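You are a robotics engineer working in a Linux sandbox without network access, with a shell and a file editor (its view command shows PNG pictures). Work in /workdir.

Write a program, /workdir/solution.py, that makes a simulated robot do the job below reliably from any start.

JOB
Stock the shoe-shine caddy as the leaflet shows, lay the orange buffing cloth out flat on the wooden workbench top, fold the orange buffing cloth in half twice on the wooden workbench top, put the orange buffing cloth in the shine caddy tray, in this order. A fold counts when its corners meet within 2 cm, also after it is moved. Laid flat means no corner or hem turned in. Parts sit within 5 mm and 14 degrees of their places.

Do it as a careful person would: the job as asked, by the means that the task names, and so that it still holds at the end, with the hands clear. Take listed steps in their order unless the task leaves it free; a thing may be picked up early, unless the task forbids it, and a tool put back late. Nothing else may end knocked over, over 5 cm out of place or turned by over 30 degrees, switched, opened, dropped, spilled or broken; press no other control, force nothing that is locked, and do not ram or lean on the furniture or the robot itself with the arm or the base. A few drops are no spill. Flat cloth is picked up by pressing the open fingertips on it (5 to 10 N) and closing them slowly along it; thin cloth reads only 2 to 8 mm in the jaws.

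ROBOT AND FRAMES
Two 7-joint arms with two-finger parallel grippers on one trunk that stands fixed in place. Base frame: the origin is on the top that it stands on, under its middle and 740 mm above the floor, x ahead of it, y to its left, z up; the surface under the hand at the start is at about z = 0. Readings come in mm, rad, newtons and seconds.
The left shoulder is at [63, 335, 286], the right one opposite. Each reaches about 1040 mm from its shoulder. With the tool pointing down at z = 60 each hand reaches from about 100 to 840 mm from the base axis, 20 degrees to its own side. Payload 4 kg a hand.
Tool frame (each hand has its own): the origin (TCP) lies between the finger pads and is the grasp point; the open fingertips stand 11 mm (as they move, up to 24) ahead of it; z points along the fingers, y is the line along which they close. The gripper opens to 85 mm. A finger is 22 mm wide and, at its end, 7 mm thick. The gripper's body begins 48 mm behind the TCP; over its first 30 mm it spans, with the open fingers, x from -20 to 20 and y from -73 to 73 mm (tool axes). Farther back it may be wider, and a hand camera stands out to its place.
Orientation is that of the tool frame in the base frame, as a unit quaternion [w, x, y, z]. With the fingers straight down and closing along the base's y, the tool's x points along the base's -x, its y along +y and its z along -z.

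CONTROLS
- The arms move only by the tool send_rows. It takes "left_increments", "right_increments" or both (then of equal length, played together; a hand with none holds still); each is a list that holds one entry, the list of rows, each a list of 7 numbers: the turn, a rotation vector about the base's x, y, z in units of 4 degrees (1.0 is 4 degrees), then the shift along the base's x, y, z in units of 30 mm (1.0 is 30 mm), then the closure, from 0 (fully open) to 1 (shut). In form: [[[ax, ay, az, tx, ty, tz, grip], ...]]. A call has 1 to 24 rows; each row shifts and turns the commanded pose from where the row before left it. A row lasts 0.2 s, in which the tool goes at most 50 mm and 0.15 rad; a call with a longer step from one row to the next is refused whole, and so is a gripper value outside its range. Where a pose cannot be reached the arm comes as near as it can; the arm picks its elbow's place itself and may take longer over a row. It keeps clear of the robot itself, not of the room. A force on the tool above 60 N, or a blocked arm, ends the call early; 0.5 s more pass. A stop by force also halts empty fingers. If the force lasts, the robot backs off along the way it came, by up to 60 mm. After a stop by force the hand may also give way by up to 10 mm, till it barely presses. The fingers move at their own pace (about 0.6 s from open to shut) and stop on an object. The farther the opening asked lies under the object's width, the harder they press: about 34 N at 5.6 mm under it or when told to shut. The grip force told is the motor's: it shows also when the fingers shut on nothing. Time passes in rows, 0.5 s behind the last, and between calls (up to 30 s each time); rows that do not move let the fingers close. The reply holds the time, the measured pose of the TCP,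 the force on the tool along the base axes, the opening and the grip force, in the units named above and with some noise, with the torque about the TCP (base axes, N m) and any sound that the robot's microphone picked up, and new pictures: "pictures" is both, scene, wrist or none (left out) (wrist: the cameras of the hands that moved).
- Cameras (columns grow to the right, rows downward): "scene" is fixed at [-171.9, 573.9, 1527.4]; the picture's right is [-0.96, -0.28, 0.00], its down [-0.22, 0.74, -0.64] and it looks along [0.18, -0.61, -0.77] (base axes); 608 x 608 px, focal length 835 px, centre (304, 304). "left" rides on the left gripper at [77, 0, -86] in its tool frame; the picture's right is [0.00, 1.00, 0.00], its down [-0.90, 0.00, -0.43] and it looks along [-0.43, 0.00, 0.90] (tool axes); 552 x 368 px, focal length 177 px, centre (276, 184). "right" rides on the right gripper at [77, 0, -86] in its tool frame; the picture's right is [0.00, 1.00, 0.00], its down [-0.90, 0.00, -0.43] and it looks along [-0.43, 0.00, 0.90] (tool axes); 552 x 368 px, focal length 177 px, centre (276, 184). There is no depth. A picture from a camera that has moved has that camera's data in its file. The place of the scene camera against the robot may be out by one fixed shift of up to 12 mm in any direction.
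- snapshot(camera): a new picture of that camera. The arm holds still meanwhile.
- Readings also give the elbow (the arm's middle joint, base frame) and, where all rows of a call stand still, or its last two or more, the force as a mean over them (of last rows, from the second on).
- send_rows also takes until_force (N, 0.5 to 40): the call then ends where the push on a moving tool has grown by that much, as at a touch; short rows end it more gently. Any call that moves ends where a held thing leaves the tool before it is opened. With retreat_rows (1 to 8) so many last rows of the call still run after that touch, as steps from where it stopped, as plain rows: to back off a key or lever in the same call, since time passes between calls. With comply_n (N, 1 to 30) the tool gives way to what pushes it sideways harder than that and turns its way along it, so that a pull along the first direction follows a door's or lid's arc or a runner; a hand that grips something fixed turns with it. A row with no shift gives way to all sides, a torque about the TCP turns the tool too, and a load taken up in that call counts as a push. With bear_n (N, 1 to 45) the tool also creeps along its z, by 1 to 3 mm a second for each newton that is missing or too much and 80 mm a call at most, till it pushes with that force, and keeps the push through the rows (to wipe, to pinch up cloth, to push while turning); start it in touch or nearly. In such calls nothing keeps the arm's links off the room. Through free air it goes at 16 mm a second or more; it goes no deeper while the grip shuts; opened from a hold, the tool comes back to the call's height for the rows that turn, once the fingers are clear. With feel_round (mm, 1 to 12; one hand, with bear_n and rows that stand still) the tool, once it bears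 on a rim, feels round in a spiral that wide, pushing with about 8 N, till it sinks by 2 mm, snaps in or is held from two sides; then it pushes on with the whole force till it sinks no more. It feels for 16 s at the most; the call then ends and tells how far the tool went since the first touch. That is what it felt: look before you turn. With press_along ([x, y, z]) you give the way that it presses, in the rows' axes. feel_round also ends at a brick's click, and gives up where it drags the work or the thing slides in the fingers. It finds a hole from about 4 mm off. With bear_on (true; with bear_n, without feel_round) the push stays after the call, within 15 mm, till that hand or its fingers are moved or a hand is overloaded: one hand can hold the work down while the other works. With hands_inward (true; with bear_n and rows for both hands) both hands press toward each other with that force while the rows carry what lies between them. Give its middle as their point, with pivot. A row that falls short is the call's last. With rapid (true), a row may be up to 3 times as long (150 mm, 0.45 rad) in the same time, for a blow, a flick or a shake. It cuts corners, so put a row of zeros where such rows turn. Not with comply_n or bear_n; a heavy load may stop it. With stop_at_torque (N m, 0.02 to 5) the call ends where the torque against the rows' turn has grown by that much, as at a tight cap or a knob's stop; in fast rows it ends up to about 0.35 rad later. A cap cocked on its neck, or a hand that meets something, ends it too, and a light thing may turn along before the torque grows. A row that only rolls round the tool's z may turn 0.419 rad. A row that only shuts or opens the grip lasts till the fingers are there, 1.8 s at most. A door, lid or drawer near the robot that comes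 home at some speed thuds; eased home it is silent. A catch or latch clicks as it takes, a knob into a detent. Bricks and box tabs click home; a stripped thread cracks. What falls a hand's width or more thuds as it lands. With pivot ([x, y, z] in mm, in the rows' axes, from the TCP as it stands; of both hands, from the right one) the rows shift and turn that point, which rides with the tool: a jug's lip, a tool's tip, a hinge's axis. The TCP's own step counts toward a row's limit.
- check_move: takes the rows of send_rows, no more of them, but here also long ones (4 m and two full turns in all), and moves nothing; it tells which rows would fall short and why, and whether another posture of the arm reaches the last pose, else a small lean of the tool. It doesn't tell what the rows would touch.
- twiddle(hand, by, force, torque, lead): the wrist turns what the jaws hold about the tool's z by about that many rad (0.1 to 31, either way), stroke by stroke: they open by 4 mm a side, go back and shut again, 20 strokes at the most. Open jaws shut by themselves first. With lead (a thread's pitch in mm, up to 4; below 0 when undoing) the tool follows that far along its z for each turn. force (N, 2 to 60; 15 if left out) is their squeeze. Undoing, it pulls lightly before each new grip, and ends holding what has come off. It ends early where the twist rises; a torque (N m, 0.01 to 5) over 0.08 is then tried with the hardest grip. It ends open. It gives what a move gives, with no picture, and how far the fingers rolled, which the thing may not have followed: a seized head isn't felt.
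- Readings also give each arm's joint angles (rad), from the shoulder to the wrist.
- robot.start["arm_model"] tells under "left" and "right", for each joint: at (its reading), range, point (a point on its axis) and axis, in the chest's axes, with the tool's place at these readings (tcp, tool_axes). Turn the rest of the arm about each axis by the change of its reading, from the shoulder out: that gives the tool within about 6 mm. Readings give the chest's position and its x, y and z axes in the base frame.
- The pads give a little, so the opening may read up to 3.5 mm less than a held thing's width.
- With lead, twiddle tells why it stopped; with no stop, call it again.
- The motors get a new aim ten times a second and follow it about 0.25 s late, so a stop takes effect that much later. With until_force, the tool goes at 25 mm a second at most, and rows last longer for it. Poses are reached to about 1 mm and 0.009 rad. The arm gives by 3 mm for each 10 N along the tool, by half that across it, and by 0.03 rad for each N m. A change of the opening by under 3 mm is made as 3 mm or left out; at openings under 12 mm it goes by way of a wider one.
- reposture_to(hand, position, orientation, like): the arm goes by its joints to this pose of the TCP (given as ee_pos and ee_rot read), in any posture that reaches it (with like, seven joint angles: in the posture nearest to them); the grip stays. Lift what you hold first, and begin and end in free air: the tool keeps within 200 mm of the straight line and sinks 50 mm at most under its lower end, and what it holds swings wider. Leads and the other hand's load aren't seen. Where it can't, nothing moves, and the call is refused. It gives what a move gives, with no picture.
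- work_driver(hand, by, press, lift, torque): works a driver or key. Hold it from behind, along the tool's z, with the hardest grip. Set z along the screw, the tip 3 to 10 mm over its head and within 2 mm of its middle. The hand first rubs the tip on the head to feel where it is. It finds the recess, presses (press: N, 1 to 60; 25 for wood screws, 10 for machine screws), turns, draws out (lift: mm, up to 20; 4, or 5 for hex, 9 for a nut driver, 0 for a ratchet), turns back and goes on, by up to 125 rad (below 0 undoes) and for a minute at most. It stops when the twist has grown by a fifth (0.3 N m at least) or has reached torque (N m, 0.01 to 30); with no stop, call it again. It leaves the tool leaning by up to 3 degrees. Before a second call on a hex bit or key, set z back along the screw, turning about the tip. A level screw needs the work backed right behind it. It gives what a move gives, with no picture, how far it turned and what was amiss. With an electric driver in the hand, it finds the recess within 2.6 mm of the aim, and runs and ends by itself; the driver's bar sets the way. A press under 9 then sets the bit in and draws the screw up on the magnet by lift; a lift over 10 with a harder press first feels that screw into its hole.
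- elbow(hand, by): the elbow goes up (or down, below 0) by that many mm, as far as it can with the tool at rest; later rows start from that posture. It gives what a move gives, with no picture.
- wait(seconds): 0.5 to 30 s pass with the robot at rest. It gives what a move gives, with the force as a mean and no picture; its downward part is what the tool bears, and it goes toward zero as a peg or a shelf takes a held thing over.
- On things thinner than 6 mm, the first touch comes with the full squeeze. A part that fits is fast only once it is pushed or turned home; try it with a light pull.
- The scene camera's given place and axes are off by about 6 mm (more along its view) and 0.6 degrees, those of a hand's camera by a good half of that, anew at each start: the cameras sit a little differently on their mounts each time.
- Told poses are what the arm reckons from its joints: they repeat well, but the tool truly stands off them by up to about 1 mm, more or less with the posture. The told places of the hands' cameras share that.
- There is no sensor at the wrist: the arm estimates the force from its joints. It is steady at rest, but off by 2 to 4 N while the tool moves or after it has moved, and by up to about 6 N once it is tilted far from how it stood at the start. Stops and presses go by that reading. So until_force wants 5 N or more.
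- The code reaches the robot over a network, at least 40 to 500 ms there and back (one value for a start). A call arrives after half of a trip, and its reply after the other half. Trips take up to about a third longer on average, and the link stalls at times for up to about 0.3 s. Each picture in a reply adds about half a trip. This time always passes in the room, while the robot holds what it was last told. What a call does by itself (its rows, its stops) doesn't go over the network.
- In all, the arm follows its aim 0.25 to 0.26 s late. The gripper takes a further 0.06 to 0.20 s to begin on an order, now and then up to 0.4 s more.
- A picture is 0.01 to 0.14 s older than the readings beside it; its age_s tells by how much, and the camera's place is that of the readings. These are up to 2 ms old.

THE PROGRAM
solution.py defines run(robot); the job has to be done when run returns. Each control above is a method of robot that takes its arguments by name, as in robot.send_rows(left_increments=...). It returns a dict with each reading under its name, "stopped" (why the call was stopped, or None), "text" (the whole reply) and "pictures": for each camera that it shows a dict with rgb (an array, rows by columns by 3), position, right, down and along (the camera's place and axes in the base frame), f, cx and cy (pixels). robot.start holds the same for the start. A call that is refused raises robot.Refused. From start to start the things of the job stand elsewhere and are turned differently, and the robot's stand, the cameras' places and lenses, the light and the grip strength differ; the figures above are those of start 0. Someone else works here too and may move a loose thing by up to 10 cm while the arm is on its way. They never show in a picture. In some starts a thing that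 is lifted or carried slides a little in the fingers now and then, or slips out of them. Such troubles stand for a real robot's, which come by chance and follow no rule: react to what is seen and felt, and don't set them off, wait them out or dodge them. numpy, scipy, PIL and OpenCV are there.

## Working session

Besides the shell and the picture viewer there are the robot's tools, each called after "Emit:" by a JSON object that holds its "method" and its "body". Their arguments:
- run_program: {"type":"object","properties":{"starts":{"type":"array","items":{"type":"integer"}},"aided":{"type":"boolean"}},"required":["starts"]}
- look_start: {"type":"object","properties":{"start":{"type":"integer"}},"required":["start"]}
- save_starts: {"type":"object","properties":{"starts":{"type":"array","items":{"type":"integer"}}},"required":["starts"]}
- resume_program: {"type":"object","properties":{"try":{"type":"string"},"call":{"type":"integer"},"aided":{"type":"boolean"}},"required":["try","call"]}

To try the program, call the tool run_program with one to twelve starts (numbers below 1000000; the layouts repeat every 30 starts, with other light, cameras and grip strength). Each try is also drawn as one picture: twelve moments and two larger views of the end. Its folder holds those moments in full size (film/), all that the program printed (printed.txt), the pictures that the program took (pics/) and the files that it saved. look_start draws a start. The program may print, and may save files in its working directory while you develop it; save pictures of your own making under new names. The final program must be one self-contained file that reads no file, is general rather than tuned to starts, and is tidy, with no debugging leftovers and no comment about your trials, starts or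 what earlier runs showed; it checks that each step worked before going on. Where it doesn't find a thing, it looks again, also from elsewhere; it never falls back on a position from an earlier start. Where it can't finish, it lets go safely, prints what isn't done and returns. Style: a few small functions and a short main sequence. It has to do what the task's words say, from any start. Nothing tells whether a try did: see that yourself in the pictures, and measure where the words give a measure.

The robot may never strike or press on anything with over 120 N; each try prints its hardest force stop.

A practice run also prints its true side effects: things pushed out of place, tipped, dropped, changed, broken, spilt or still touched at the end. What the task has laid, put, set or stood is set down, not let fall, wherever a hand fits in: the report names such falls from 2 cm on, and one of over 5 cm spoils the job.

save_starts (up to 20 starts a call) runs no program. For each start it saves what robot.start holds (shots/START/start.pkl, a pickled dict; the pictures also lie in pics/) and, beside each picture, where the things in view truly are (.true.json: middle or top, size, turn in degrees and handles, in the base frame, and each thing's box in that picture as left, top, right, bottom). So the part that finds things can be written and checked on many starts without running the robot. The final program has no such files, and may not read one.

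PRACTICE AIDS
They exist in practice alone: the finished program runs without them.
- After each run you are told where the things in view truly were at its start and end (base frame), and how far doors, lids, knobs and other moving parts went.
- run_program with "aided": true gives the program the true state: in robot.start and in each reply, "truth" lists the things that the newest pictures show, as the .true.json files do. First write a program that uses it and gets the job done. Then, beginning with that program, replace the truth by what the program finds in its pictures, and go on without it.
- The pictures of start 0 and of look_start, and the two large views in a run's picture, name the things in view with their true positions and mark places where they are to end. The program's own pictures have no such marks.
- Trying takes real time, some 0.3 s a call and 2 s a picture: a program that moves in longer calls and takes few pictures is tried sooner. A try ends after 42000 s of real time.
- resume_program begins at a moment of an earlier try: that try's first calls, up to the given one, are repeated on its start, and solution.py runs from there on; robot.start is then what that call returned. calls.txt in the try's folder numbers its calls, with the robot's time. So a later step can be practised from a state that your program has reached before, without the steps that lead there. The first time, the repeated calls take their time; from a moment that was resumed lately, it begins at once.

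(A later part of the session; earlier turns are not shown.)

```bash
cd /workdir; sed -n 1,420p dev/p5_cloth.py
```

```text
# ---------------------------------------------------------------- seeing the cloth

SHORT, LONG = 294.0, 315.0
CLOTH = (SHORT * LONG) ** 0.5
PATIENCE = 6000  # seconds after which no new try at the cloth is begun
V = dict(aside=12, low=True)


def cloth_outline(view, bench):
    """The largest orange patch on the bench or in the tray, as evenly spaced points that run anticlockwise round it."""
    image = ((view.tones - bench.wood) @ np.float32([1, 0.6, 0, 0])) * view.free
    for z in (3, 24):
        orange = cv2.GaussianBlur(view.at(image, PLAN.points + UP * (z - 3)), (0, 0), 0.6) * bench.top
        mask = largest_patch(ndimage.binary_opening(orange > 0.3, iterations=6))
        if mask.sum() * PLAN.cell ** 2 < 0.05 * CLOTH ** 2:
            return None
        if not in_caddy(bench.caddy, PLAN.points[mask].mean(0)):
            break
    mask = largest_patch(ndimage.binary_opening(orange > (0.42 + z / 150) * np.median(orange[mask]), iterations=2))
    contour = max(cv2.findContours(mask.astype(np.uint8), cv2.RETR_EXTERNAL, cv2.CHAIN_APPROX_NONE)[0], key=len)
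    ring = PLAN.place(ndimage.gaussian_filter1d(contour[:, 0].astype(float), 1.0, axis=0, mode='wrap'))
    run = np.r_[0, np.cumsum(np.linalg.norm(np.roll(ring, -1, 0) - ring, axis=1))]
    even = np.arange(0, run[-1], 2.0)
    ring = np.stack([np.interp(even, run[:-1], ring[:, k], period=run[-1]) for k in range(3)], 1)
    return ring if area_of(ring) > 0 else ring[::-1]


def area_of(ring):
    return np.cross(ring, np.roll(ring, -1, 0))[:, 2].sum() / 2


def tips_of(ring):
    """The outline's points that stick out: the index of each, its inward bearing and its odds of being a corner."""
    def opening(near, far):
        ahead, behind = np.roll(ring, -far, 0) - np.roll(ring, -near, 0), np.roll(ring, far, 0) - np.roll(ring, near, 0)
        return np.arctan2(np.cross(ahead, behind)[:, 2], dot(ahead, behind)) % (2 * np.pi), ahead

    sharp, (wide, ahead) = opening(0, 12)[0], opening(4, 16)
    odds = 2.5 - 1.6 * np.maximum(sharp, 1.6) + 0.3 * np.exp(-((wide - np.pi / 2) / 0.4) ** 2)
    picks = np.flatnonzero((sharp == ndimage.minimum_filter1d(sharp, 21, mode='wrap')) & (sharp < max(2.6, sharp.min() + 0.1)))
    return [(k, bearing(ahead[k]) + wide[k] / 2, odds[k]) for k in picks]


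def hem_odds(ring, first, last):
    """The log odds that two tips are the corners of one hem: best if they are sharp and a long straight edge joins them."""
    edge = min((np.roll(ring, -i, 0)[:(j - i) % len(ring) + 1] for i, j in permutations((first[0], last[0]))), key=len)
    length, bent = np.linalg.norm(edge[-1] - edge[0]), np.ptp(edge @ np.cross(UP, unit(edge[-1] - edge[0])))
    return first[2] + last[2] + min(length, 290) / 80 - max(length - LONG - 3, 0) / 10 - 0.9 * np.log(bent + 3) - 9 * (length < 160)


def side_of(ring, a, b, reach):
    """The straight line, as a point and a direction, that the outline follows from near a to near b."""
    way = unit(b - a)
    share, off = (ring - a) @ way / np.linalg.norm(b - a), (ring - a) @ np.cross(UP, way)
    near = ring[(abs(off) < reach) & (abs(share - 0.5) < 0.42)]
    if len(near) < 15:
        return a, way
    return near.mean(0), np.linalg.svd(near - near.mean(0), full_matrices=False)[2][0]


class Sheet:
    """The cloth's outline, with the four-sided figure that fits it and how far the two differ."""

    def __init__(self, ring):
        corners = np.array([at_height(p, 3) for p in cv2.boxPoints(cv2.minAreaRect(ring[:, :2].astype(np.float32)))])
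        corners = corners if area_of(corners) > 0 else corners[::-1]
        for reach in (30, 14, 8):
            sides = [side_of(ring, corners[k - 1], corners[k], reach) for k in range(4)]
            corners = np.array([p + d * np.cross(q - p, e)[2] / (np.cross(d, e)[2] + 1e-9)
                                for (p, d), (q, e) in zip(sides, sides[1:] + sides[:1])])
        edges = np.roll(corners, -1, 0) - corners
        self.ring, self.corners, self.middle = ring, corners, ring.mean(0)
        self.share, self.sides = area_of(ring) / CLOTH ** 2, np.linalg.norm(edges, axis=1)
        self.blunt = np.linalg.norm(ring - corners[:, None], axis=-1).min(1)
        off = abs(np.cross(unit(edges), ring[:, None] - corners)[..., 2])
        self.ragged = np.array([off[off.argmin(1) == k, k].max(initial=0) for k in range(4)])
        self.lacking = self.short_of([SHORT, LONG])

    def short_of(self, size):
        return min((np.tile(pair, 2) - self.sides for pair in permutations(size)), key=np.linalg.norm)

    def fits(self, size, under, over, blunt):
        """Whether the outline is a rectangle of that size, with no side farther under or over it and no corner blunter."""
        return -over < self.short_of(size).min() and self.short_of(size).max() < under and max(*self.blunt, *self.ragged) < blunt

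    def is_whole(self, lacking, blunt):
        return self.fits([SHORT, LONG], lacking, 25, blunt)

    def side(self, k):
        return self.corners[[k, (k + 1) % 4]]

    def axis(self, way):
        """The back and the front end of the middle line or diagonal that points that way."""
        lines = [(ends[k - 2], ends[k]) for ends in (self.corners, (self.corners + np.roll(self.corners, 1, 0)) / 2) for k in range(4)]
        return max(lines, key=lambda ends: unit(ends[1] - ends[0]) @ way)


def look_down(hands, bench, point, height):
    """Takes a picture with the right hand's camera that high over the point."""
    left, right = hands
    turns = np.arange(-2, 3) * np.pi / 4
    rot = turn(LEANS)[:, None] @ pointing(bearing(right.shoulder - point) + turns)
    pos = at_height(point, height) - rot @ [162 - height / 4, 0, -86]
    merit = np.minimum(right.room(pos, rot, OPEN, bench.solids + [left.at_rest()]), 20) * 3
    best = np.unravel_index((merit - 100 * abs(rot[..., 2, 0]) - 20 * abs(rot[..., 2, 1]) - 4 * abs(turns)).argmax(), merit.shape)
    take_places(hands, {right: (pos[best], rot[best])})
    return right.look()


def find_cloth(hands, bench, guess, height=525):
    """Looks down on the cloth from over its middle."""
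    others = [bench.middle + bench.frame.axes @ [u, v, 0] for u, v in ((0, 0), (0, -200), (300, -200))]
    for _ in range(6):
        ring = cloth_outline(look_down(hands, bench, guess, height), bench)
        if ring is not None and np.linalg.norm((ring.mean(0) - guess)[:2]) < 70:
            return Sheet(ring)
        if ring is None and not others:
            break
        guess = others.pop(0) if ring is None else ring.mean(0)
    raise Unfinished('the cloth is not to be seen')


def measure_brink(hands, bench):
    """Gives the left hand a resting place well away from the brink, and measures the bench's edge there from close by."""
    left, brink = hands[0], bench.brink
    rests = [(at_height(left.shoulder + 320 * heading(angle), 430), pointing(angle + 2.17)) for angle in np.radians([-90, -60, -30])]
    left.rest = max(rests, key=lambda rest: 20 * min(left.room(*rest, OPEN, bench.solids), 10) + min(
        np.linalg.norm((rest[0] - place)[:2]) for place in (brink.origin, bench.middle)))
    view, edge = look_down(hands, bench, brink.world([-40, 0, 0]), 420), line([0, -80, 0], [0, 80, 0], 40)
    (by,), quality = fit_edges(lambda x: [view.drawn(placed(edge, brink.axes, brink.world([x[0], 0, 0])))], [0], [20], [view.edges], (9, 4, 2))
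    note('brink', bench.caddy.local(brink.world([by, 0, 0])), quality)
    bench.brink = Frame(*brink.world([by, 0, 0])[:2], brink.yaw)


# ---------------------------------------------------------------- carrying the cloth

class Pinch:
    """A place to pinch: the point where the ridge comes to stand, its bearing and the opening to start from.

    Slant is the angle between the ridge and the cloth's trail when it is laid; leeway lists other turns that will do.
    With a sweep, one finger stays put and the other comes to it in that direction.
    """

    def __init__(self, point, ridge, gap, slant=np.pi / 2, leeway=(), sweep=0 * UP, level=0):
        self.point, self.ridge, self.gap = at_height(point, level + 1), ridge, gap
        self.slant, self.turns, self.sweep = slant, np.r_[0, leeway], sweep

    def moved(self, old, new):
        """The same pinch once the cloth has gone from one frame to another."""
        return Pinch(new.world(old.local(self.point)), self.ridge + new.yaw - old.yaw, self.gap, self.slant, self.turns[1:])


class Carry:
    """A way to move the cloth: each hand's poses, from over its pinch, through the pinch, along its track."""

    def __init__(self, merit, *holds):
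        self.merit, self.gap = merit, holds[0][1].gap
        self.poses = {hand: (pos, rot) for hand, _, pos, rot in holds}
        self.still = {hand: np.sign(rot[1, :, 1] @ pinch.sweep) for hand, pinch, _, rot in holds}
        self.lane, self.taut, self.pressed = None, False, False

    def at(self, k, up=0.0):
        return {hand: (pos[k] + UP * up, rot[k]) for hand, (pos, rot) in self.poses.items()}

    def rest(self, first):
        return [self.at(k) for k in range(first, len(next(iter(self.poses.values()))[0]))]

    def span(self, k):
        (a, _), (b, _) = self.poses.values()
        return np.linalg.norm(a[k] - b[k])

    def widen(self, by, first):
        (a, _), (b, _) = self.poses.values()
        step = unit((a - b)[first:] * [1, 1, 0]) * by / 2
        a[first:] += step
        b[first:] -= step


def pinch_poses(hand, pinch, solids):
    """The poses in which the fingertips can stand on the cloth: their yaws, places, axes and merits."""
    turns, halves, pitches = np.array(list(product(pinch.turns, (0, np.pi), np.linspace(-0.6, 0.6, 7)))).T
    yaws = pinch.ridge + turns + halves
    rot = pointing(yaws, pitches)
    pos = pinch.point - pinch.gap / 2 * pinch.sweep - tip_ahead(pinch.gap) * rot[..., 2] + times(11 * abs(np.sin(pitches)) + 1, UP)
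    room = np.min([hand.room(pos + UP * up, rot, pinch.gap, solids) for up in (0, 80)], axis=0)
    merit = np.minimum(room, 25) - 50 * abs(pitches) - 25 * abs(turns)
    return [values[room > 6] for values in (yaws, pos, rot, merit)]


def holds_for(hand, pinch, track, solids, other=None):
    """A hand's best ways to pinch and then to follow a track (points, and the cloth's turns and leans there).

    On a track with leans the hand moves as one with the cloth. On others it leans to gain room, also from the other
    hand, whose pinch and track are then given.
    """
    firm = len(track) > 2
    points, others = (np.r_[[at_height(job[0].point, HOVER)], job[1][0]] for job in ((pinch, track), other or (pinch, track)))
    yaws, pos, rot, merit = pinch_poses(hand, pinch, solids + [hand_over(other[0].point)] if other and not firm else solids)
    if not len(yaws):
        return pos, rot, merit
    wanted = pointing(yaws[:, None] + np.r_[0, track[1]])
    _, rots, room = hand.eased(points, wanted, solids + [hand_over(others[:, None, None])] if other else solids, tip_ahead(0), 20)
    if firm:
        rots[:, 1:] = wanted[:, 1:] = turn(track[2]) @ turn(times(track[1], UP)) @ rot[:, None]
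        room = hand.room(points - tip_ahead(0) * rots[..., 2], rots, 20, solids)
    leaning, room = arccos(dot(rots[..., 2], wanted[..., 2])), room.min(1)
    pos, rot = np.insert(points - tip_ahead(0) * rots[..., 2], 1, pos, axis=1), np.insert(rots, 1, rot, axis=1)
    swivel, twist = abs(np.diff(hand.posture(pos, rot)[1][..., [4, 6]], axis=1)).T
    merit = merit + np.minimum(room, 25) - 20 * (leaning.mean(1) + leaning[:, -1]) - 6 * firm * swivel.sum(0)
    merit = np.where((room > 5) & (twist.max(0) < np.pi), merit, -np.inf)
    best = [k for k in np.argsort(-merit) if merit[k] > -np.inf and (firm or merit[k] == merit[yaws == yaws[k]].max())]
    return pos[best], rot[best], merit[best]


def hand_over(point):
    return Solid(point + UP * 230, [60, 0, 170])


def carries_for(hands, pinches, tracks, solids):
    """The ways in which one hand for each pinch can take it along its track."""
    jobs, found, gap = list(zip(pinches, tracks)), [], pinches[0].gap
    if len(jobs) == 1:
        return [Carry(merit, (hand, pinches[0], pos, rot)) for hand in hands for pos, rot, merit in zip(
            *holds_for(hand, *jobs[0], solids + [other.at_rest() for other in hands if other is not hand]))]
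    for first, second in (hands, hands[::-1]):
        if unit(first.shoulder - second.shoulder) @ unit(tracks[0][0][-1] - tracks[1][0][-1]) < -0.3:
            continue
        a = holds_for(first, *jobs[0], solids, jobs[1])
        b = holds_for(second, *jobs[1], solids, jobs[0]) if len(a[2]) else a
        if len(b[2]):
            room = apart(first.balls(a[0][:, None], a[1][:, None], gap), second.balls(b[0], b[1], gap)).min(-1)
            merit = a[2][:, None] + b[2] + 0.6 * np.minimum(room, 70)
            i, j = np.unravel_index(np.where(room > 15, merit, -np.inf).argmax(), merit.shape)
            if room[i, j] > 15:
                found.append(Carry(merit[i, j], (first, pinches[0], a[0][i], a[1][i]), (second, pinches[1], b[0][j], b[1][j])))
    return found


def touches_for(hands, pinches, solids):
    return carries_for(hands, pinches, [(pinch.point[None] + 60 * UP, [0]) for pinch in pinches], solids)


def lanes_on(bench, ahead, turns, shifts=(0, -50, 50)):
    """Places to lay cloth, as (merit, frame): it is drawn in along the frame's x and its held edge ends at the origin."""
    return [(-abs(by) / 5, Frame(*(bench.middle + ahead * heading(yaw) + by * bench.frame.axes[:, 1])[:2], yaw))
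            for yaw in bench.frame.yaw + np.radians(turns) for by in shifts]


def trailing(hang, drop, roll=0.0):
    """The way that lays hanging cloth out flat, as rows of place along the lane, height and roll of the hands.

    The hem touches down at a glancing angle. Rolling the fingers back keeps the lower layers from landing short.
    """
    return np.array([[-hang - 90, hang + 14, roll], [-0.95 * hang - 15, 0.92 * hang - 6, roll], [-0.5 * hang - 15, 0.45 * hang, roll],
                     [-25, 28, roll], [0, drop, roll]])


def tracks_to(lane, pinches, laying):
    """How the pinches, the left one first, lift the cloth and lay it in the lane; and how far it swings."""
    leans = times(np.r_[0, 0, laying[0, 2] / 2, laying[:, 2]], lane.axes[:, 1])
    laying, left, right = lane.world(laying[:, [0, 2, 1]] * [1, 0, 1]), pinches[0].point, pinches[-1].point
    middle, over, high = at_height((left + right) / 2, 0), at_height(laying[0], 0), UP * (laying[0, 2] + 10)
    centres = np.r_[[middle + 40 * UP, middle + high, (middle + over) / 2 + high], laying]
    shares, tracks = np.interp(np.arange(len(centres)), [1, 3], [0, 1]), []
    swung = wrapped(lane.yaw + np.pi / 2 - bearing(left - right)) if len(pinches) == 2 else 0
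    for side, pinch in zip((1, -1), pinches):
        turned = swung + wrapped(lane.yaw + np.pi + side * pinch.slant - pinch.ridge - swung)
        across = np.linalg.norm(left - right) * heading(lane.yaw + np.pi / 2 + (shares - 1) * swung)
        tracks.append((centres + side * across / 2, shares * turned, leans)[:2 + leans.any()])
    return tracks, swung


def carries_to(lanes, hands, pinches, laying, bench):
    """The ways to lay the cloth in these lanes. Of two pinches, the first ends on the left."""
    found = []
    for merit, lane in lanes if all(bench.brink.local(pinch.point)[0] < -30 for pinch in pinches) else []:
        tracks, swung = tracks_to(lane, pinches, laying)
        for carry in carries_for(hands, pinches, tracks, bench.solids) if abs(swung) < (1.2 if laying[0, 2] else 2.2) else []:
            carry.merit, carry.lane = carry.merit + merit - 8 * abs(tracks[0][1][-1]), lane
            found.append(carry)
    return found


def get_ready(hands, carries):
    """Takes the hands over the pinches of the best carry that the arms can follow, and returns it."""
    for carry in sorted(carries, key=lambda carry: -carry.merit)[:8]:
        if take_places(hands, carry.at(0)) and can_move(*carry.rest(1)):
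            return carry
    return None


def holds_cloth(hand):
    return hand.opening == 0 and 0.6 < hand.gap < 25


def press_on(carry, force=8):
    """Sets the fingertips on the cloth. Returns whether they got there."""
    for hand in carry.poses:
        hand.opening = carry.gap
    return move(carry.at(1, up=80), carry.at(1, up=25), carry.at(1, up=10), carry.at(1, up=4)) and grip(list(carry.poses), carry.gap, rows=4, bear_n=force)


def stroke(carry, opening, force):
    """Opens or shuts fingers that press on the cloth."""
    paths, gaps = {}, {}
    for hand, still in carry.still.items():
        gaps[hand] = np.linspace(hand.opening, opening, int(abs(opening - hand.opening) / 6) + 2)[1:]
        aside = times(still * (hand.opening - gaps[hand]) / 2, hand.rot[:, 1])
        ahead = times(np.maximum(tip_ahead(hand.opening) - tip_ahead(gaps[hand]), 0), hand.rot[:, 2])
        paths[hand] = [(pos, hand.rot) for pos in hand.pos + aside + ahead]
    return send(paths, gaps, bear_n=force)


def lift_off(hands):
    """Lifts fingertips that have stroked the cloth apart. They come back a little, since stretched cloth clings to them."""
    shift(hands, 7 * UP, step=4)
    middle, opening, shares = np.mean([hand.pos for hand in hands], axis=0), hands[0].opening, np.linspace(0.2, 1, 5)
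    gaps = np.maximum(opening - 22 * shares, min(opening, 34))
    send({hand: [(hand.pos + UP * (5 * share + tip_ahead(gap) - tip_ahead(opening)) + 14 * share * (not opening) * unit(middle - hand.pos),
                  hand.rot) for share, gap in zip(shares, gaps)] for hand in hands}, {hand: gaps for hand in hands})
    shift(hands, 24 * UP, step=8)


def pinch_up(carry):
    """Presses the open fingertips on the cloth, shuts them and lifts a little."""
    if press_on(carry):
        stroke(carry, 0, 8)
        shift(carry.poses, UP * 15, step=10)


def tauten(carry):
    """Draws the hands apart till the cloth between them is straight, and widens the rest of the carry to match."""
    a, b = carry.poses
    way, before, slack = unit((a.pos - b.pos) * [1, 1, 0]), a.force - b.force, 300 - carry.span(5)
    move({a: (a.pos + way * slack / 2, a.rot), b: (b.pos - way * slack / 2, b.rot)}, step=2.5, until_force=7)
    pull = max(0.0, (before - a.force + b.force) @ way / 2)
    carry.widen((a.pos - b.pos) @ way - carry.span(5) - 0.6 * pull, 5)


def lay_down(carry):
    """Pinches the cloth, lifts it, lets it come to rest, lays it and lets go. Returns whether it stayed in hand."""
    hands = list(carry.poses)
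    pinch_up(carry)
    note('carry', carry)
    if carry.taut:
        carry.widen(min(230 - carry.span(5), 0), 3)
    done = all(holds_cloth(hand) for hand in hands) and move(*carry.rest(2)[:4], step=28)
    for hand in hands * done:
        hand.raise_elbow()
    if done and carry.taut:
        tauten(carry)
    done = done and move(*[carry.at(5)] * 6)
    note('hang', carry)
    done = done and move(*carry.rest(6), step=16)
    if not done and any(holds_cloth(hand) and hand.pos[2] > 70 for hand in hands):
        move(*carry.rest(2)[-2:], step=24)
    note('laid', carry)
    if done and carry.pressed and move(carry.at(-1, up=-6)) and grip(hands, 0, rows=4, bear_n=6) and stroke(carry, carry.gap + 8, 6):
        lift_off(hands)
    else:
        grip(hands, 36, 3)
        shift(hands, UP * 36, step=12)
    note('open', carry)
    return done


# ---------------------------------------------------------------- spreading, folding and putting away

def corner_pinches(sheet, pair, flip):
    """Pinches on two tips of the outline, first the one that is to end on the left."""
    a, b = (Pinch(sheet.ring[k] + 28 * heading(inward), inward, 48, np.pi / 4 + flip * np.pi / 2, (-0.5, 0.5)) for k, inward, _ in pair)
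    return (b, a) if (np.cross(a.point - b.point, heading(a.ridge) + heading(b.ridge))[2] > 0) == flip else (a, b)


def spreads(hands, bench, sheet, held, flip):
    """The ways to hang the cloth up by two likely corners, other than those last held, and lay it out, perhaps flipped.

    If the best two are out of reach, places are preferred that bring them within it.
    """
    def worth(pair):
        again = sum(np.linalg.norm((sheet.ring[tip[0]] - point)[:2]) < 60 for tip in pair for point in held)
        return 100 * (hem_odds(sheet.ring, *pair) - 0.3 * again ** 2)

    found, wanted = [], None
    for pair in sorted(combinations(tips_of(sheet.ring), 2), key=worth, reverse=True)[:4]:
        if worth(pair) < -170 or found and worth(pair) + 150 < max(carry.merit for carry in found):
            break
        (left, right), lanes = corner_pinches(sheet, pair, flip), lanes_on(bench, 130, (90, -90))
        if wanted and not flip:
            now = Frame(*(left.point + right.point)[:2] / 2, bearing(left.point - right.point) - np.pi / 2)
            lanes += [(merit + 60, lane) for merit, lane in lanes + lanes_on(bench, 130, (60, -60, 120, -120), (0, -70))
                      if touches_for(hands, [pinch.moved(now, lane) for pinch in wanted], bench.solids)]
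        for carry in carries_to(lanes, hands, [left, right], trailing(280, 22 if flip else 14), bench):
            carry.merit, carry.taut, carry.pressed = carry.merit + worth(pair), True, not flip
            carry.info = dict(kind='F' if flip else 's', odds=round(worth(pair) / 100, 1), wanted=bool(wanted))
            found.append(carry)
        wanted = wanted or not found and (left, right)
    return found


def drags(hands, bench, sheet, held, top_only):
    """The ways to lift a heap by a likely corner, best the one that trailed farthest, and to trail it out.

    A narrow pinch well within the edges takes only the top one of several layers.
    """
    def worth(tip):
        return 100 * tip[2] + min((np.linalg.norm(sheet.ring[tip[0]] - point) for point in held), default=0) / 2

    (depth, gap), found = (42, 36) if top_only else (29, 48), []
    path = np.array([[-380, 390, 0], [-330, 350, 0], [-200, 200, 0], [-30, 30, 0], [0, 14, 0]])
    for tip in sorted(tips_of(sheet.ring), key=worth, reverse=True)[:4]:
        point = sheet.ring[tip[0]] + depth * heading(tip[1])
        pinch = Pinch(point, tip[1], gap, 0, (-0.8, 0.8), level=18 * in_caddy(bench.caddy, point))
        for carry in carries_to(lanes_on(bench, 160, (90, -90)), hands, [pinch], path, bench):
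            carry.merit, carry.pressed = carry.merit + worth(tip), True
            carry.info = dict(kind='D' if top_only else 'd')
            found.append(carry)
    return found
```

```bash
cd /workdir; sed -n 420,670p dev/p5_cloth.py; cat dev/p6_main.py
```

```text
    return found


def wipe(hands, bench, start, end):
    """Pins the cloth with one fingertip and wipes it out flat with the other, which is held a little higher."""
    gap, out = np.linalg.norm(end - start), unit(end - start)
    pinch = Pinch(start, bearing(out) + np.pi / 2, gap, sweep=-out, level=20 * in_caddy(bench.caddy, start))
    carry = get_ready(hands, touches_for(hands, [pinch], bench.solids))
    if carry:
        (hand, (pos, rot)), = carry.poses.items()
        carry.gap, pos[1] = 0, pos[1] - out * gap / 2 + (tip_ahead(gap) - tip_ahead(0)) * rot[1, :, 2]
        rot[1] = turn(0.05 * np.cross(out, UP)) @ rot[1]
        note('wipe', end, -out, hand, 0)
        if press_on(carry, 6):
            stroke(carry, gap, 6)
        lift_off([hand])
        note('wipe', end, -out, hand, 2)
    rise(hands, bench.solids)


def wipe_corner(hands, bench, sheet, k):
    corner, flap = sheet.corners[k], np.clip(sheet.blunt[k], 24, 34)
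    edge = sheet.ring[np.linalg.norm(sheet.ring - corner, axis=1).argmin()]
    inward = unit(sheet.middle - corner)
    inward = unit(edge - corner) if (edge - corner) @ inward > 10 else inward
    wipe(hands, bench, edge + (flap + 24) * inward, edge - min(flap, 58 - flap) * inward)


def tug(hands, bench, a, b):
    """Presses the shut fingertips on the two ends of a hem and strokes outward, which draws its pleats out."""
    along = unit(b - a)
    for inset in (18, 55, 95):
        spots = [Pinch(corner + inset * np.cross(UP, along) + 24 * way, bearing(way), 0, leeway=np.array([1, -1, 2]) * np.pi / 4)
                 for corner, way in ((a, along), (b, -along))]
        carry = get_ready(hands, touches_for(hands, spots, bench.solids))
        if carry:
            break
    if carry and press_on(carry, 6):
        move({hand: (hand.pos - 16 * heading(spot.ridge), hand.rot) for hand, spot in zip(carry.poses, spots)}, step=3, bear_n=5)
        lift_off(hands)
    rise(hands, bench.solids)


def smooth(hands, bench, sheet, held):
    """Wipes out the corners and tugs the hems of a cloth that lies nearly flat."""
    for first in (True, False):
        rough = [k for k in range(4) if sheet.blunt[k] > 10 or first and max(sheet.lacking[[k - 1, k]]) > 15 and any(
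            np.linalg.norm(sheet.corners[k] - point) < 70 for point in held)]
        if rough and sheet.is_whole(70, 45) and (first or sheet.share > before + 0.01):
            before = sheet.share
            for k in rough:
                wipe_corner(hands, bench, sheet, k)
            sheet = find_cloth(hands, bench, sheet.middle)
            note('flat', sheet, 'w')
        else:
            break
    for _ in range(3):
        if sheet.is_whole(8, 12) or not sheet.is_whole(35, 14):
            break
        k, before = sheet.lacking.argmax(), sheet.lacking.sum()
        tug(hands, bench, *sheet.side(k))
        sheet = find_cloth(hands, bench, sheet.middle)
        note('flat', sheet, 't')
        if sheet.lacking.sum() > before - 4:
            break
    return sheet


def flatten(hands, bench, sheet):
    """Spreads and smooths the cloth till its outline is that of the whole square.

    A corner that stays turned under is brought to the top by flipping the cloth.
    """
    held, heaps, near_misses = [], 0, 0
    while hands[1].time < PATIENCE:
        heaps, near_misses = (heaps + 1) * (sheet.share < 0.28), near_misses + (sheet.share > 0.72)
        flip = near_misses % 4 == 3 and sheet.share > 0.72
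        carry = (not heaps and get_ready(hands, spreads(hands, bench, sheet, held, flip))
                 or get_ready(hands, drags(hands, bench, sheet, held, top_only=heaps % 5 > 2)))
        require(carry, 'no edge of the cloth is within reach')
        done = lay_down(carry)
        held = [pos for pos, _ in carry.at(-1 if done else 1).values()]
        rise(hands, bench.solids)
        sheet = find_cloth(hands, bench, carry.lane.world([-CLOTH / 2, 0, 0]) if done else sheet.middle)
        note('flat', sheet, carry.info['kind'] + 'x' * (not done))
        sheet = smooth(hands, bench, sheet, held)
        if sheet.is_whole(14, 12):
            return sheet
    raise Unfinished('the cloth does not lie flat')


def fold_once(hands, bench, sheet):
    """Lifts the cloth by the ends of a middle line and lays it down doubled. Returns the strip and the way its hems face."""
    lanes = [(merit - 40 * abs(lane.axes[:, 0] @ bench.brink.axes[:, 0]), lane) for merit, lane in lanes_on(bench, 75, range(0, 360, 30), (0, -60, -110))]
    carries = []
    for k, roll in product(range(4), (0.4, 0.2, 0)):
        ends = sheet.side(k).mean(0), sheet.side(k - 2).mean(0)
        pinches = [Pinch(end + 14 * unit(other - end), bearing(other - end), 40) for end, other in permutations(ends)]
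        laying = trailing((sheet.sides[k] - 40) / 2 + 6, 12, roll)
        for carry in carries_to([(merit + 200 * roll, lane) for merit, lane in lanes], hands, pinches, laying, bench):
            carry.size, carry.info = [sheet.sides[[k, k - 2]].mean() / 2, np.linalg.norm(ends[0] - ends[1])], dict(roll=roll)
            carries.append(carry)
    carry = get_ready(hands, carries)
    require(carry and lay_down(carry), 'the cloth did not stay in hand for its first fold')
    rise(hands, bench.solids)
    strip = find_cloth(hands, bench, carry.lane.world([-65, 0, 0]))
    note('f1', strip, carry.lane)
    require(strip.fits(carry.size, 16, 14, 14), 'the corners of the first fold do not meet')
    return strip, -carry.lane.axes[:, 0]


# ---------------------------------------------------------------- at the bench's edge

# Rows of the fingertips' place and the hand's roll.
TAKING = [(110, 0, 230, 0.55), (90, 0, 100, 1.0), (60, 0, 4, 1.4), (-18, 0, 4, 1.4)]
FOLDING = [(0, 0, 14, 1.15), (-10, 0, 30, 0.8), (-45, 0, 66, 0.2), (-68, 0, 84, -0.05), (-96, 0, 84, -0.3), (-124, 0, 54, -0.65),
           (-150, 0, 29, -0.8)]
LIFTING = [(0, 0, 14, 1.15), (-8, 0, 50, 0.9), (-55, 0, 160, 0.4), (-110, 0, 330, 0)]
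STOWING = [(-290, -50, 365, 0.3), (-255, -48, 275, 0.4), (-200, -30, 210, 0.55), (-110, -8, 125, 0.75), (-30, 0, 62, 0.85),
           (0, 0, 47, 0.85)]


def slides(hands, bench, middle, out, stations):
    """The ways to press on the middle of folded cloth and slide it through stations, each a place by the brink and a turn."""
    pinch = Pinch(middle, bearing(out) + np.pi / 2, 70, level=4)
    stations = [(*bench.brink.local(middle)[:2], 0)] + stations
    x, y, turns = np.concatenate([np.linspace(a, b, 4)[1:] for a, b in zip(stations, stations[1:])]).T
    points = bench.brink.world(np.c_[x, y, 0 * x + pinch.point[2]])
    return carries_for(hands, [pinch], [(points, turns, 0 * points)], bench.solids)


def slide(carry):
    (hand, (pos, rot)), = carry.poses.items()
    if press_on(carry, 7):
        for place, axes in zip(pos[2:], rot[2:]):
            move({hand: (at_height(place, hand.pos[2]), axes)}, step=14, angle=0.06, bear_n=6)
    shift([hand], 30 * UP, step=10)
    return rot[-1] @ rot[1].T


def bring_to_brink(hands, bench, sheet, out, overhang):
    """Turns and slides folded cloth till the side or corner that points that way overhangs the bench's edge.

    Returns the frame in which to grip it, the cloth's length behind the grip and its length in the grip.
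    """
    brink, length = bench.brink, 0
    for _ in range(7):
        back, front = sheet.axis(out)
        out, length = unit(front - back), np.linalg.norm(front - back) if brink.local(front)[0] < 0 or not length else length
        angle, (x, y, _) = wrapped(brink.yaw - bearing(out)), brink.local(back + length * out)
        if abs(angle) < 0.1 and abs(x - overhang) < 5 and abs(y) < 8:
            return Frame(*(back + (length + 4 - x) * out)[:2], bearing(out)), length + 4 - x, x - 4
        middle = back + length / 2 * out
        halt = max(brink.local(middle)[0], -200 - length / 2)
        ways = [[(halt, 0, angle), (overhang - length / 2, 0, angle)]] if abs(angle) < 0.4 else []
        ways += [[(min(halt, limit), 0, share * angle)] for share in (1, 0.5) for limit in (-180, -260, -340)]
        carry = next(filter(None, (get_ready(hands, slides(hands, bench, middle, out, way)) for way in ways)), None)
        require(carry, 'the folded cloth is out of reach')
        out = slide(carry) @ out
        rise(hands, bench.solids)
        (pos, _), = carry.at(-1).values()
        sheet = find_cloth(hands, bench, pos, 180 + length)
        note('slid', sheet, brink)
    raise Unfinished('the folded cloth does not slide to the edge of the bench')


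def rolled(frame, rows, facing, pitch=0.0):
    """The poses for rows of the fingertips' place in the frame and of the roll that points them back along its x."""
    rows = np.array(rows, float)
    rots = turn(times(rows[:, 3], frame.axes[:, 1])) @ pointing(frame.yaw + facing * np.pi / 2, pitch)
    return list(zip(frame.world(rows[:, :3]) - tip_ahead(0) * rots[..., 2], rots))


def ease_of(hand, poses, solids):
    """The room that a way leaves, less a toll if the wrist comes near its stop or has to go right round."""
    pos, rot = poses_along(hand, poses)
    twist = hand.posture(pos, rot)[1][:, 6]
    return min(hand.room(pos, rot, 10, solids).min(), 15) - 30 * max(*abs(twist), 2.4) - 100 * (np.ptp(twist) > 4.5)


def follow(hand, poses, **options):
    return move(*({hand: pose} for pose in poses), **options)


def shut_upward(hand):
    """Shuts the fingers so that the lower tip rises straight up, behind any cloth that droops over it."""
    gaps, lower = np.linspace(OPEN, 0, 15)[1:], -np.sign(hand.rot[2, 1]) * hand.rot[:, 1]
    tips = times(tip_ahead(gaps) - tip_ahead(OPEN), hand.rot[:, 2]) + times((gaps - OPEN) / 2, lower)
    return send({hand: [(hand.pos - at_height(tip, 0), hand.rot) for tip in tips]}, {hand: gaps})


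def take_by_faces(hand, ways, solids):
    """Grips the cloth that overhangs the bench, on the easiest of these ways that the arm can follow, and goes that way."""
    hand.opening = OPEN
    for way in sorted(ways, key=lambda way: -ease_of(hand, way, solids))[:5]:
        if swing(hand, *way[0]) and can_move(*({hand: pose} for pose in way[1:])):
            held = follow(hand, way[1:len(TAKING) - 1], step=20)
            note('at', 'before', CTX['bench'].brink)
            held = follow(hand, way[len(TAKING) - 1:len(TAKING)], step=20) and shut_upward(hand) and holds_cloth(hand)
            note('at', 'grip', CTX['bench'].brink)
            return held and follow(hand, way[len(TAKING):], step=20, angle=0.06) and holds_cloth(hand)
    return False


def slip_out(hand, solids):
    grip([hand], 16, 3)
    shift([hand], -45 * hand.rot[:, 2], step=8)
    rise([hand], solids)


def fold_again(hands, bench, strip, hems):
    """Takes one end of the strip at the bench's edge and lays it on the other. Returns the packet and the way its loose corners face."""
    right, hem_side = hands[1], np.sign(hems @ bench.brink.axes[:, 1] + 0.01)
    frame, behind, depth = bring_to_brink(hands, bench, strip, hem_side * np.cross(hems, UP), 25)
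    rows = np.add(TAKING + FOLDING + [(depth - behind - 3, 0, 15, -0.8)], [0, V['aside'] * hem_side, 0, 0])
    if not V['low']: rows[-3:-1, [0, 2, 3]] = (-130, 58, -0.7), (-180, 35, -0.8)
    pitches = np.where(rows[:, 2] > 80, 0.03, 0.015)  # the wrist has to lean clear of its own shoulder
    ways = [rolled(frame, rows, facing, size * side * pitches) for size, side, facing in product(range(1, 12), (1, -1), (1, -1))]
    require(take_by_faces(right, ways, bench.solids), 'the second fold did not come off')
    note('at', 'f2', bench.brink)
    slip_out(right, bench.solids)
    packet = find_cloth(hands, bench, frame.world([75 - behind, 0, 0]), 400)
    note('f2', packet, bench.brink)
    require(packet.fits([SHORT / 2, LONG / 2], 20, 18, 14), 'the corners of the second fold do not meet')
    return packet, frame.axes @ [-1, hem_side, 0]


def stow(hands, bench, packet, tips):
    """Takes the four loose corners together at the bench's edge, and trails the packet into the tray along a diagonal."""
    look_for_caddy(hands[1], bench)
    right, tray = hands[1], bench.caddy.world(TRAY)
    frame, behind, depth = bring_to_brink(hands, bench, packet, tips, 32)
    lanes = [Frame(*(tray + (behind - depth) / 2 * heading(yaw))[:2], yaw) for yaw in bench.caddy.yaw + np.radians([135, 45, -135, -45])]
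    down = max((rolled(lane, STOWING, facing) for lane in lanes for facing in (1, -1)), key=lambda way: ease_of(right, way, bench.solids))
    require(take_by_faces(right, [rolled(frame, TAKING + LIFTING, facing) for facing in (1, -1)], bench.solids),
            'the folded cloth did not come up')
    halfway = right.shoulder + 300 * heading(np.mean([bearing(pos - right.shoulder) for pos in (right.pos, down[0][0])]))
    require(swing(right, at_height(halfway, 370), right.way((right.pos, right.rot), down[0], [0.5])[0][1]) and swing(right, *down[0])
            and follow(right, [down[1]] * 8, step=20) and holds_cloth(right), 'the folded cloth did not get to the tray')
    note('at', 'hang', lanes[0])
    follow(right, down[2:], step=16)
    note('at', 'laid', lanes[0])
    slip_out(right, bench.solids)
    packet = find_cloth(hands, bench, tray, 400)
    note('f3', packet, lanes[0])
    inside = abs(bench.caddy.local(packet.ring) - TRAY)[:, :2].max() < 108
    require(inside and packet.fits([SHORT / 2, LONG / 2], 24, 18, 14), 'the cloth does not lie neatly in the tray')


# ---------------------------------------------------------------- the job

def let_go(hands, bench):
    """Sets down cloth that is still in hand, and lifts the hands clear."""
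    for hand in hands:
        if holds_cloth(hand) and hand.pos[2] > 120:
            down = pointing(bearing(hand.shoulder - bench.middle))
            travel(hand, hand.eased(at_height(bench.middle, 50), down, bench.solids)[:2], bench.solids, high=True)
        if hand.opening < 16:
            slip_out(hand, bench.solids)
    rise(hands, bench.solids)


def put_cloth_away(hands, bench):
    """Lays the cloth flat, folds it twice and stows it; after a step that fails, it begins again."""
    measure_brink(hands, bench)
    for _ in range(8):
        try:
            sheet = flatten(hands, bench, find_cloth(hands, bench, bench.middle + 220 * bench.brink.axes[:, 0]))
            strip, hems = fold_once(hands, bench, sheet)
            packet, tips = fold_again(hands, bench, strip, hems)
            return stow(hands, bench, packet, tips)
        except Unfinished as trouble:
            let_go(hands, bench)
            require(hands[1].time < PATIENCE, f'{trouble}, and it is not folded and in the tray')
            print(f'Beginning again, since {trouble}.')
    raise Unfinished('the cloth is not folded and in the tray')


def run(robot):
    hands = [Hand(robot, side) for side in ('left', 'right')]
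    try:
        bench = survey(hands)
        stock_caddy(hands[1], bench)
        place = bench.leaflet
        try:
            slide_leaflet(hands, bench, Frame(*bench.frame.world([170, 345, 0])[:2], bench.frame.yaw), 50)
            put_cloth_away(hands, bench)
        finally:
            slide_leaflet(hands, bench, place, 20)
        print('The caddy is stocked, and the folded cloth lies in its tray.')
    except (Unfinished, robot.Refused) as trouble:
        print(f'Not done: {trouble}.')
```

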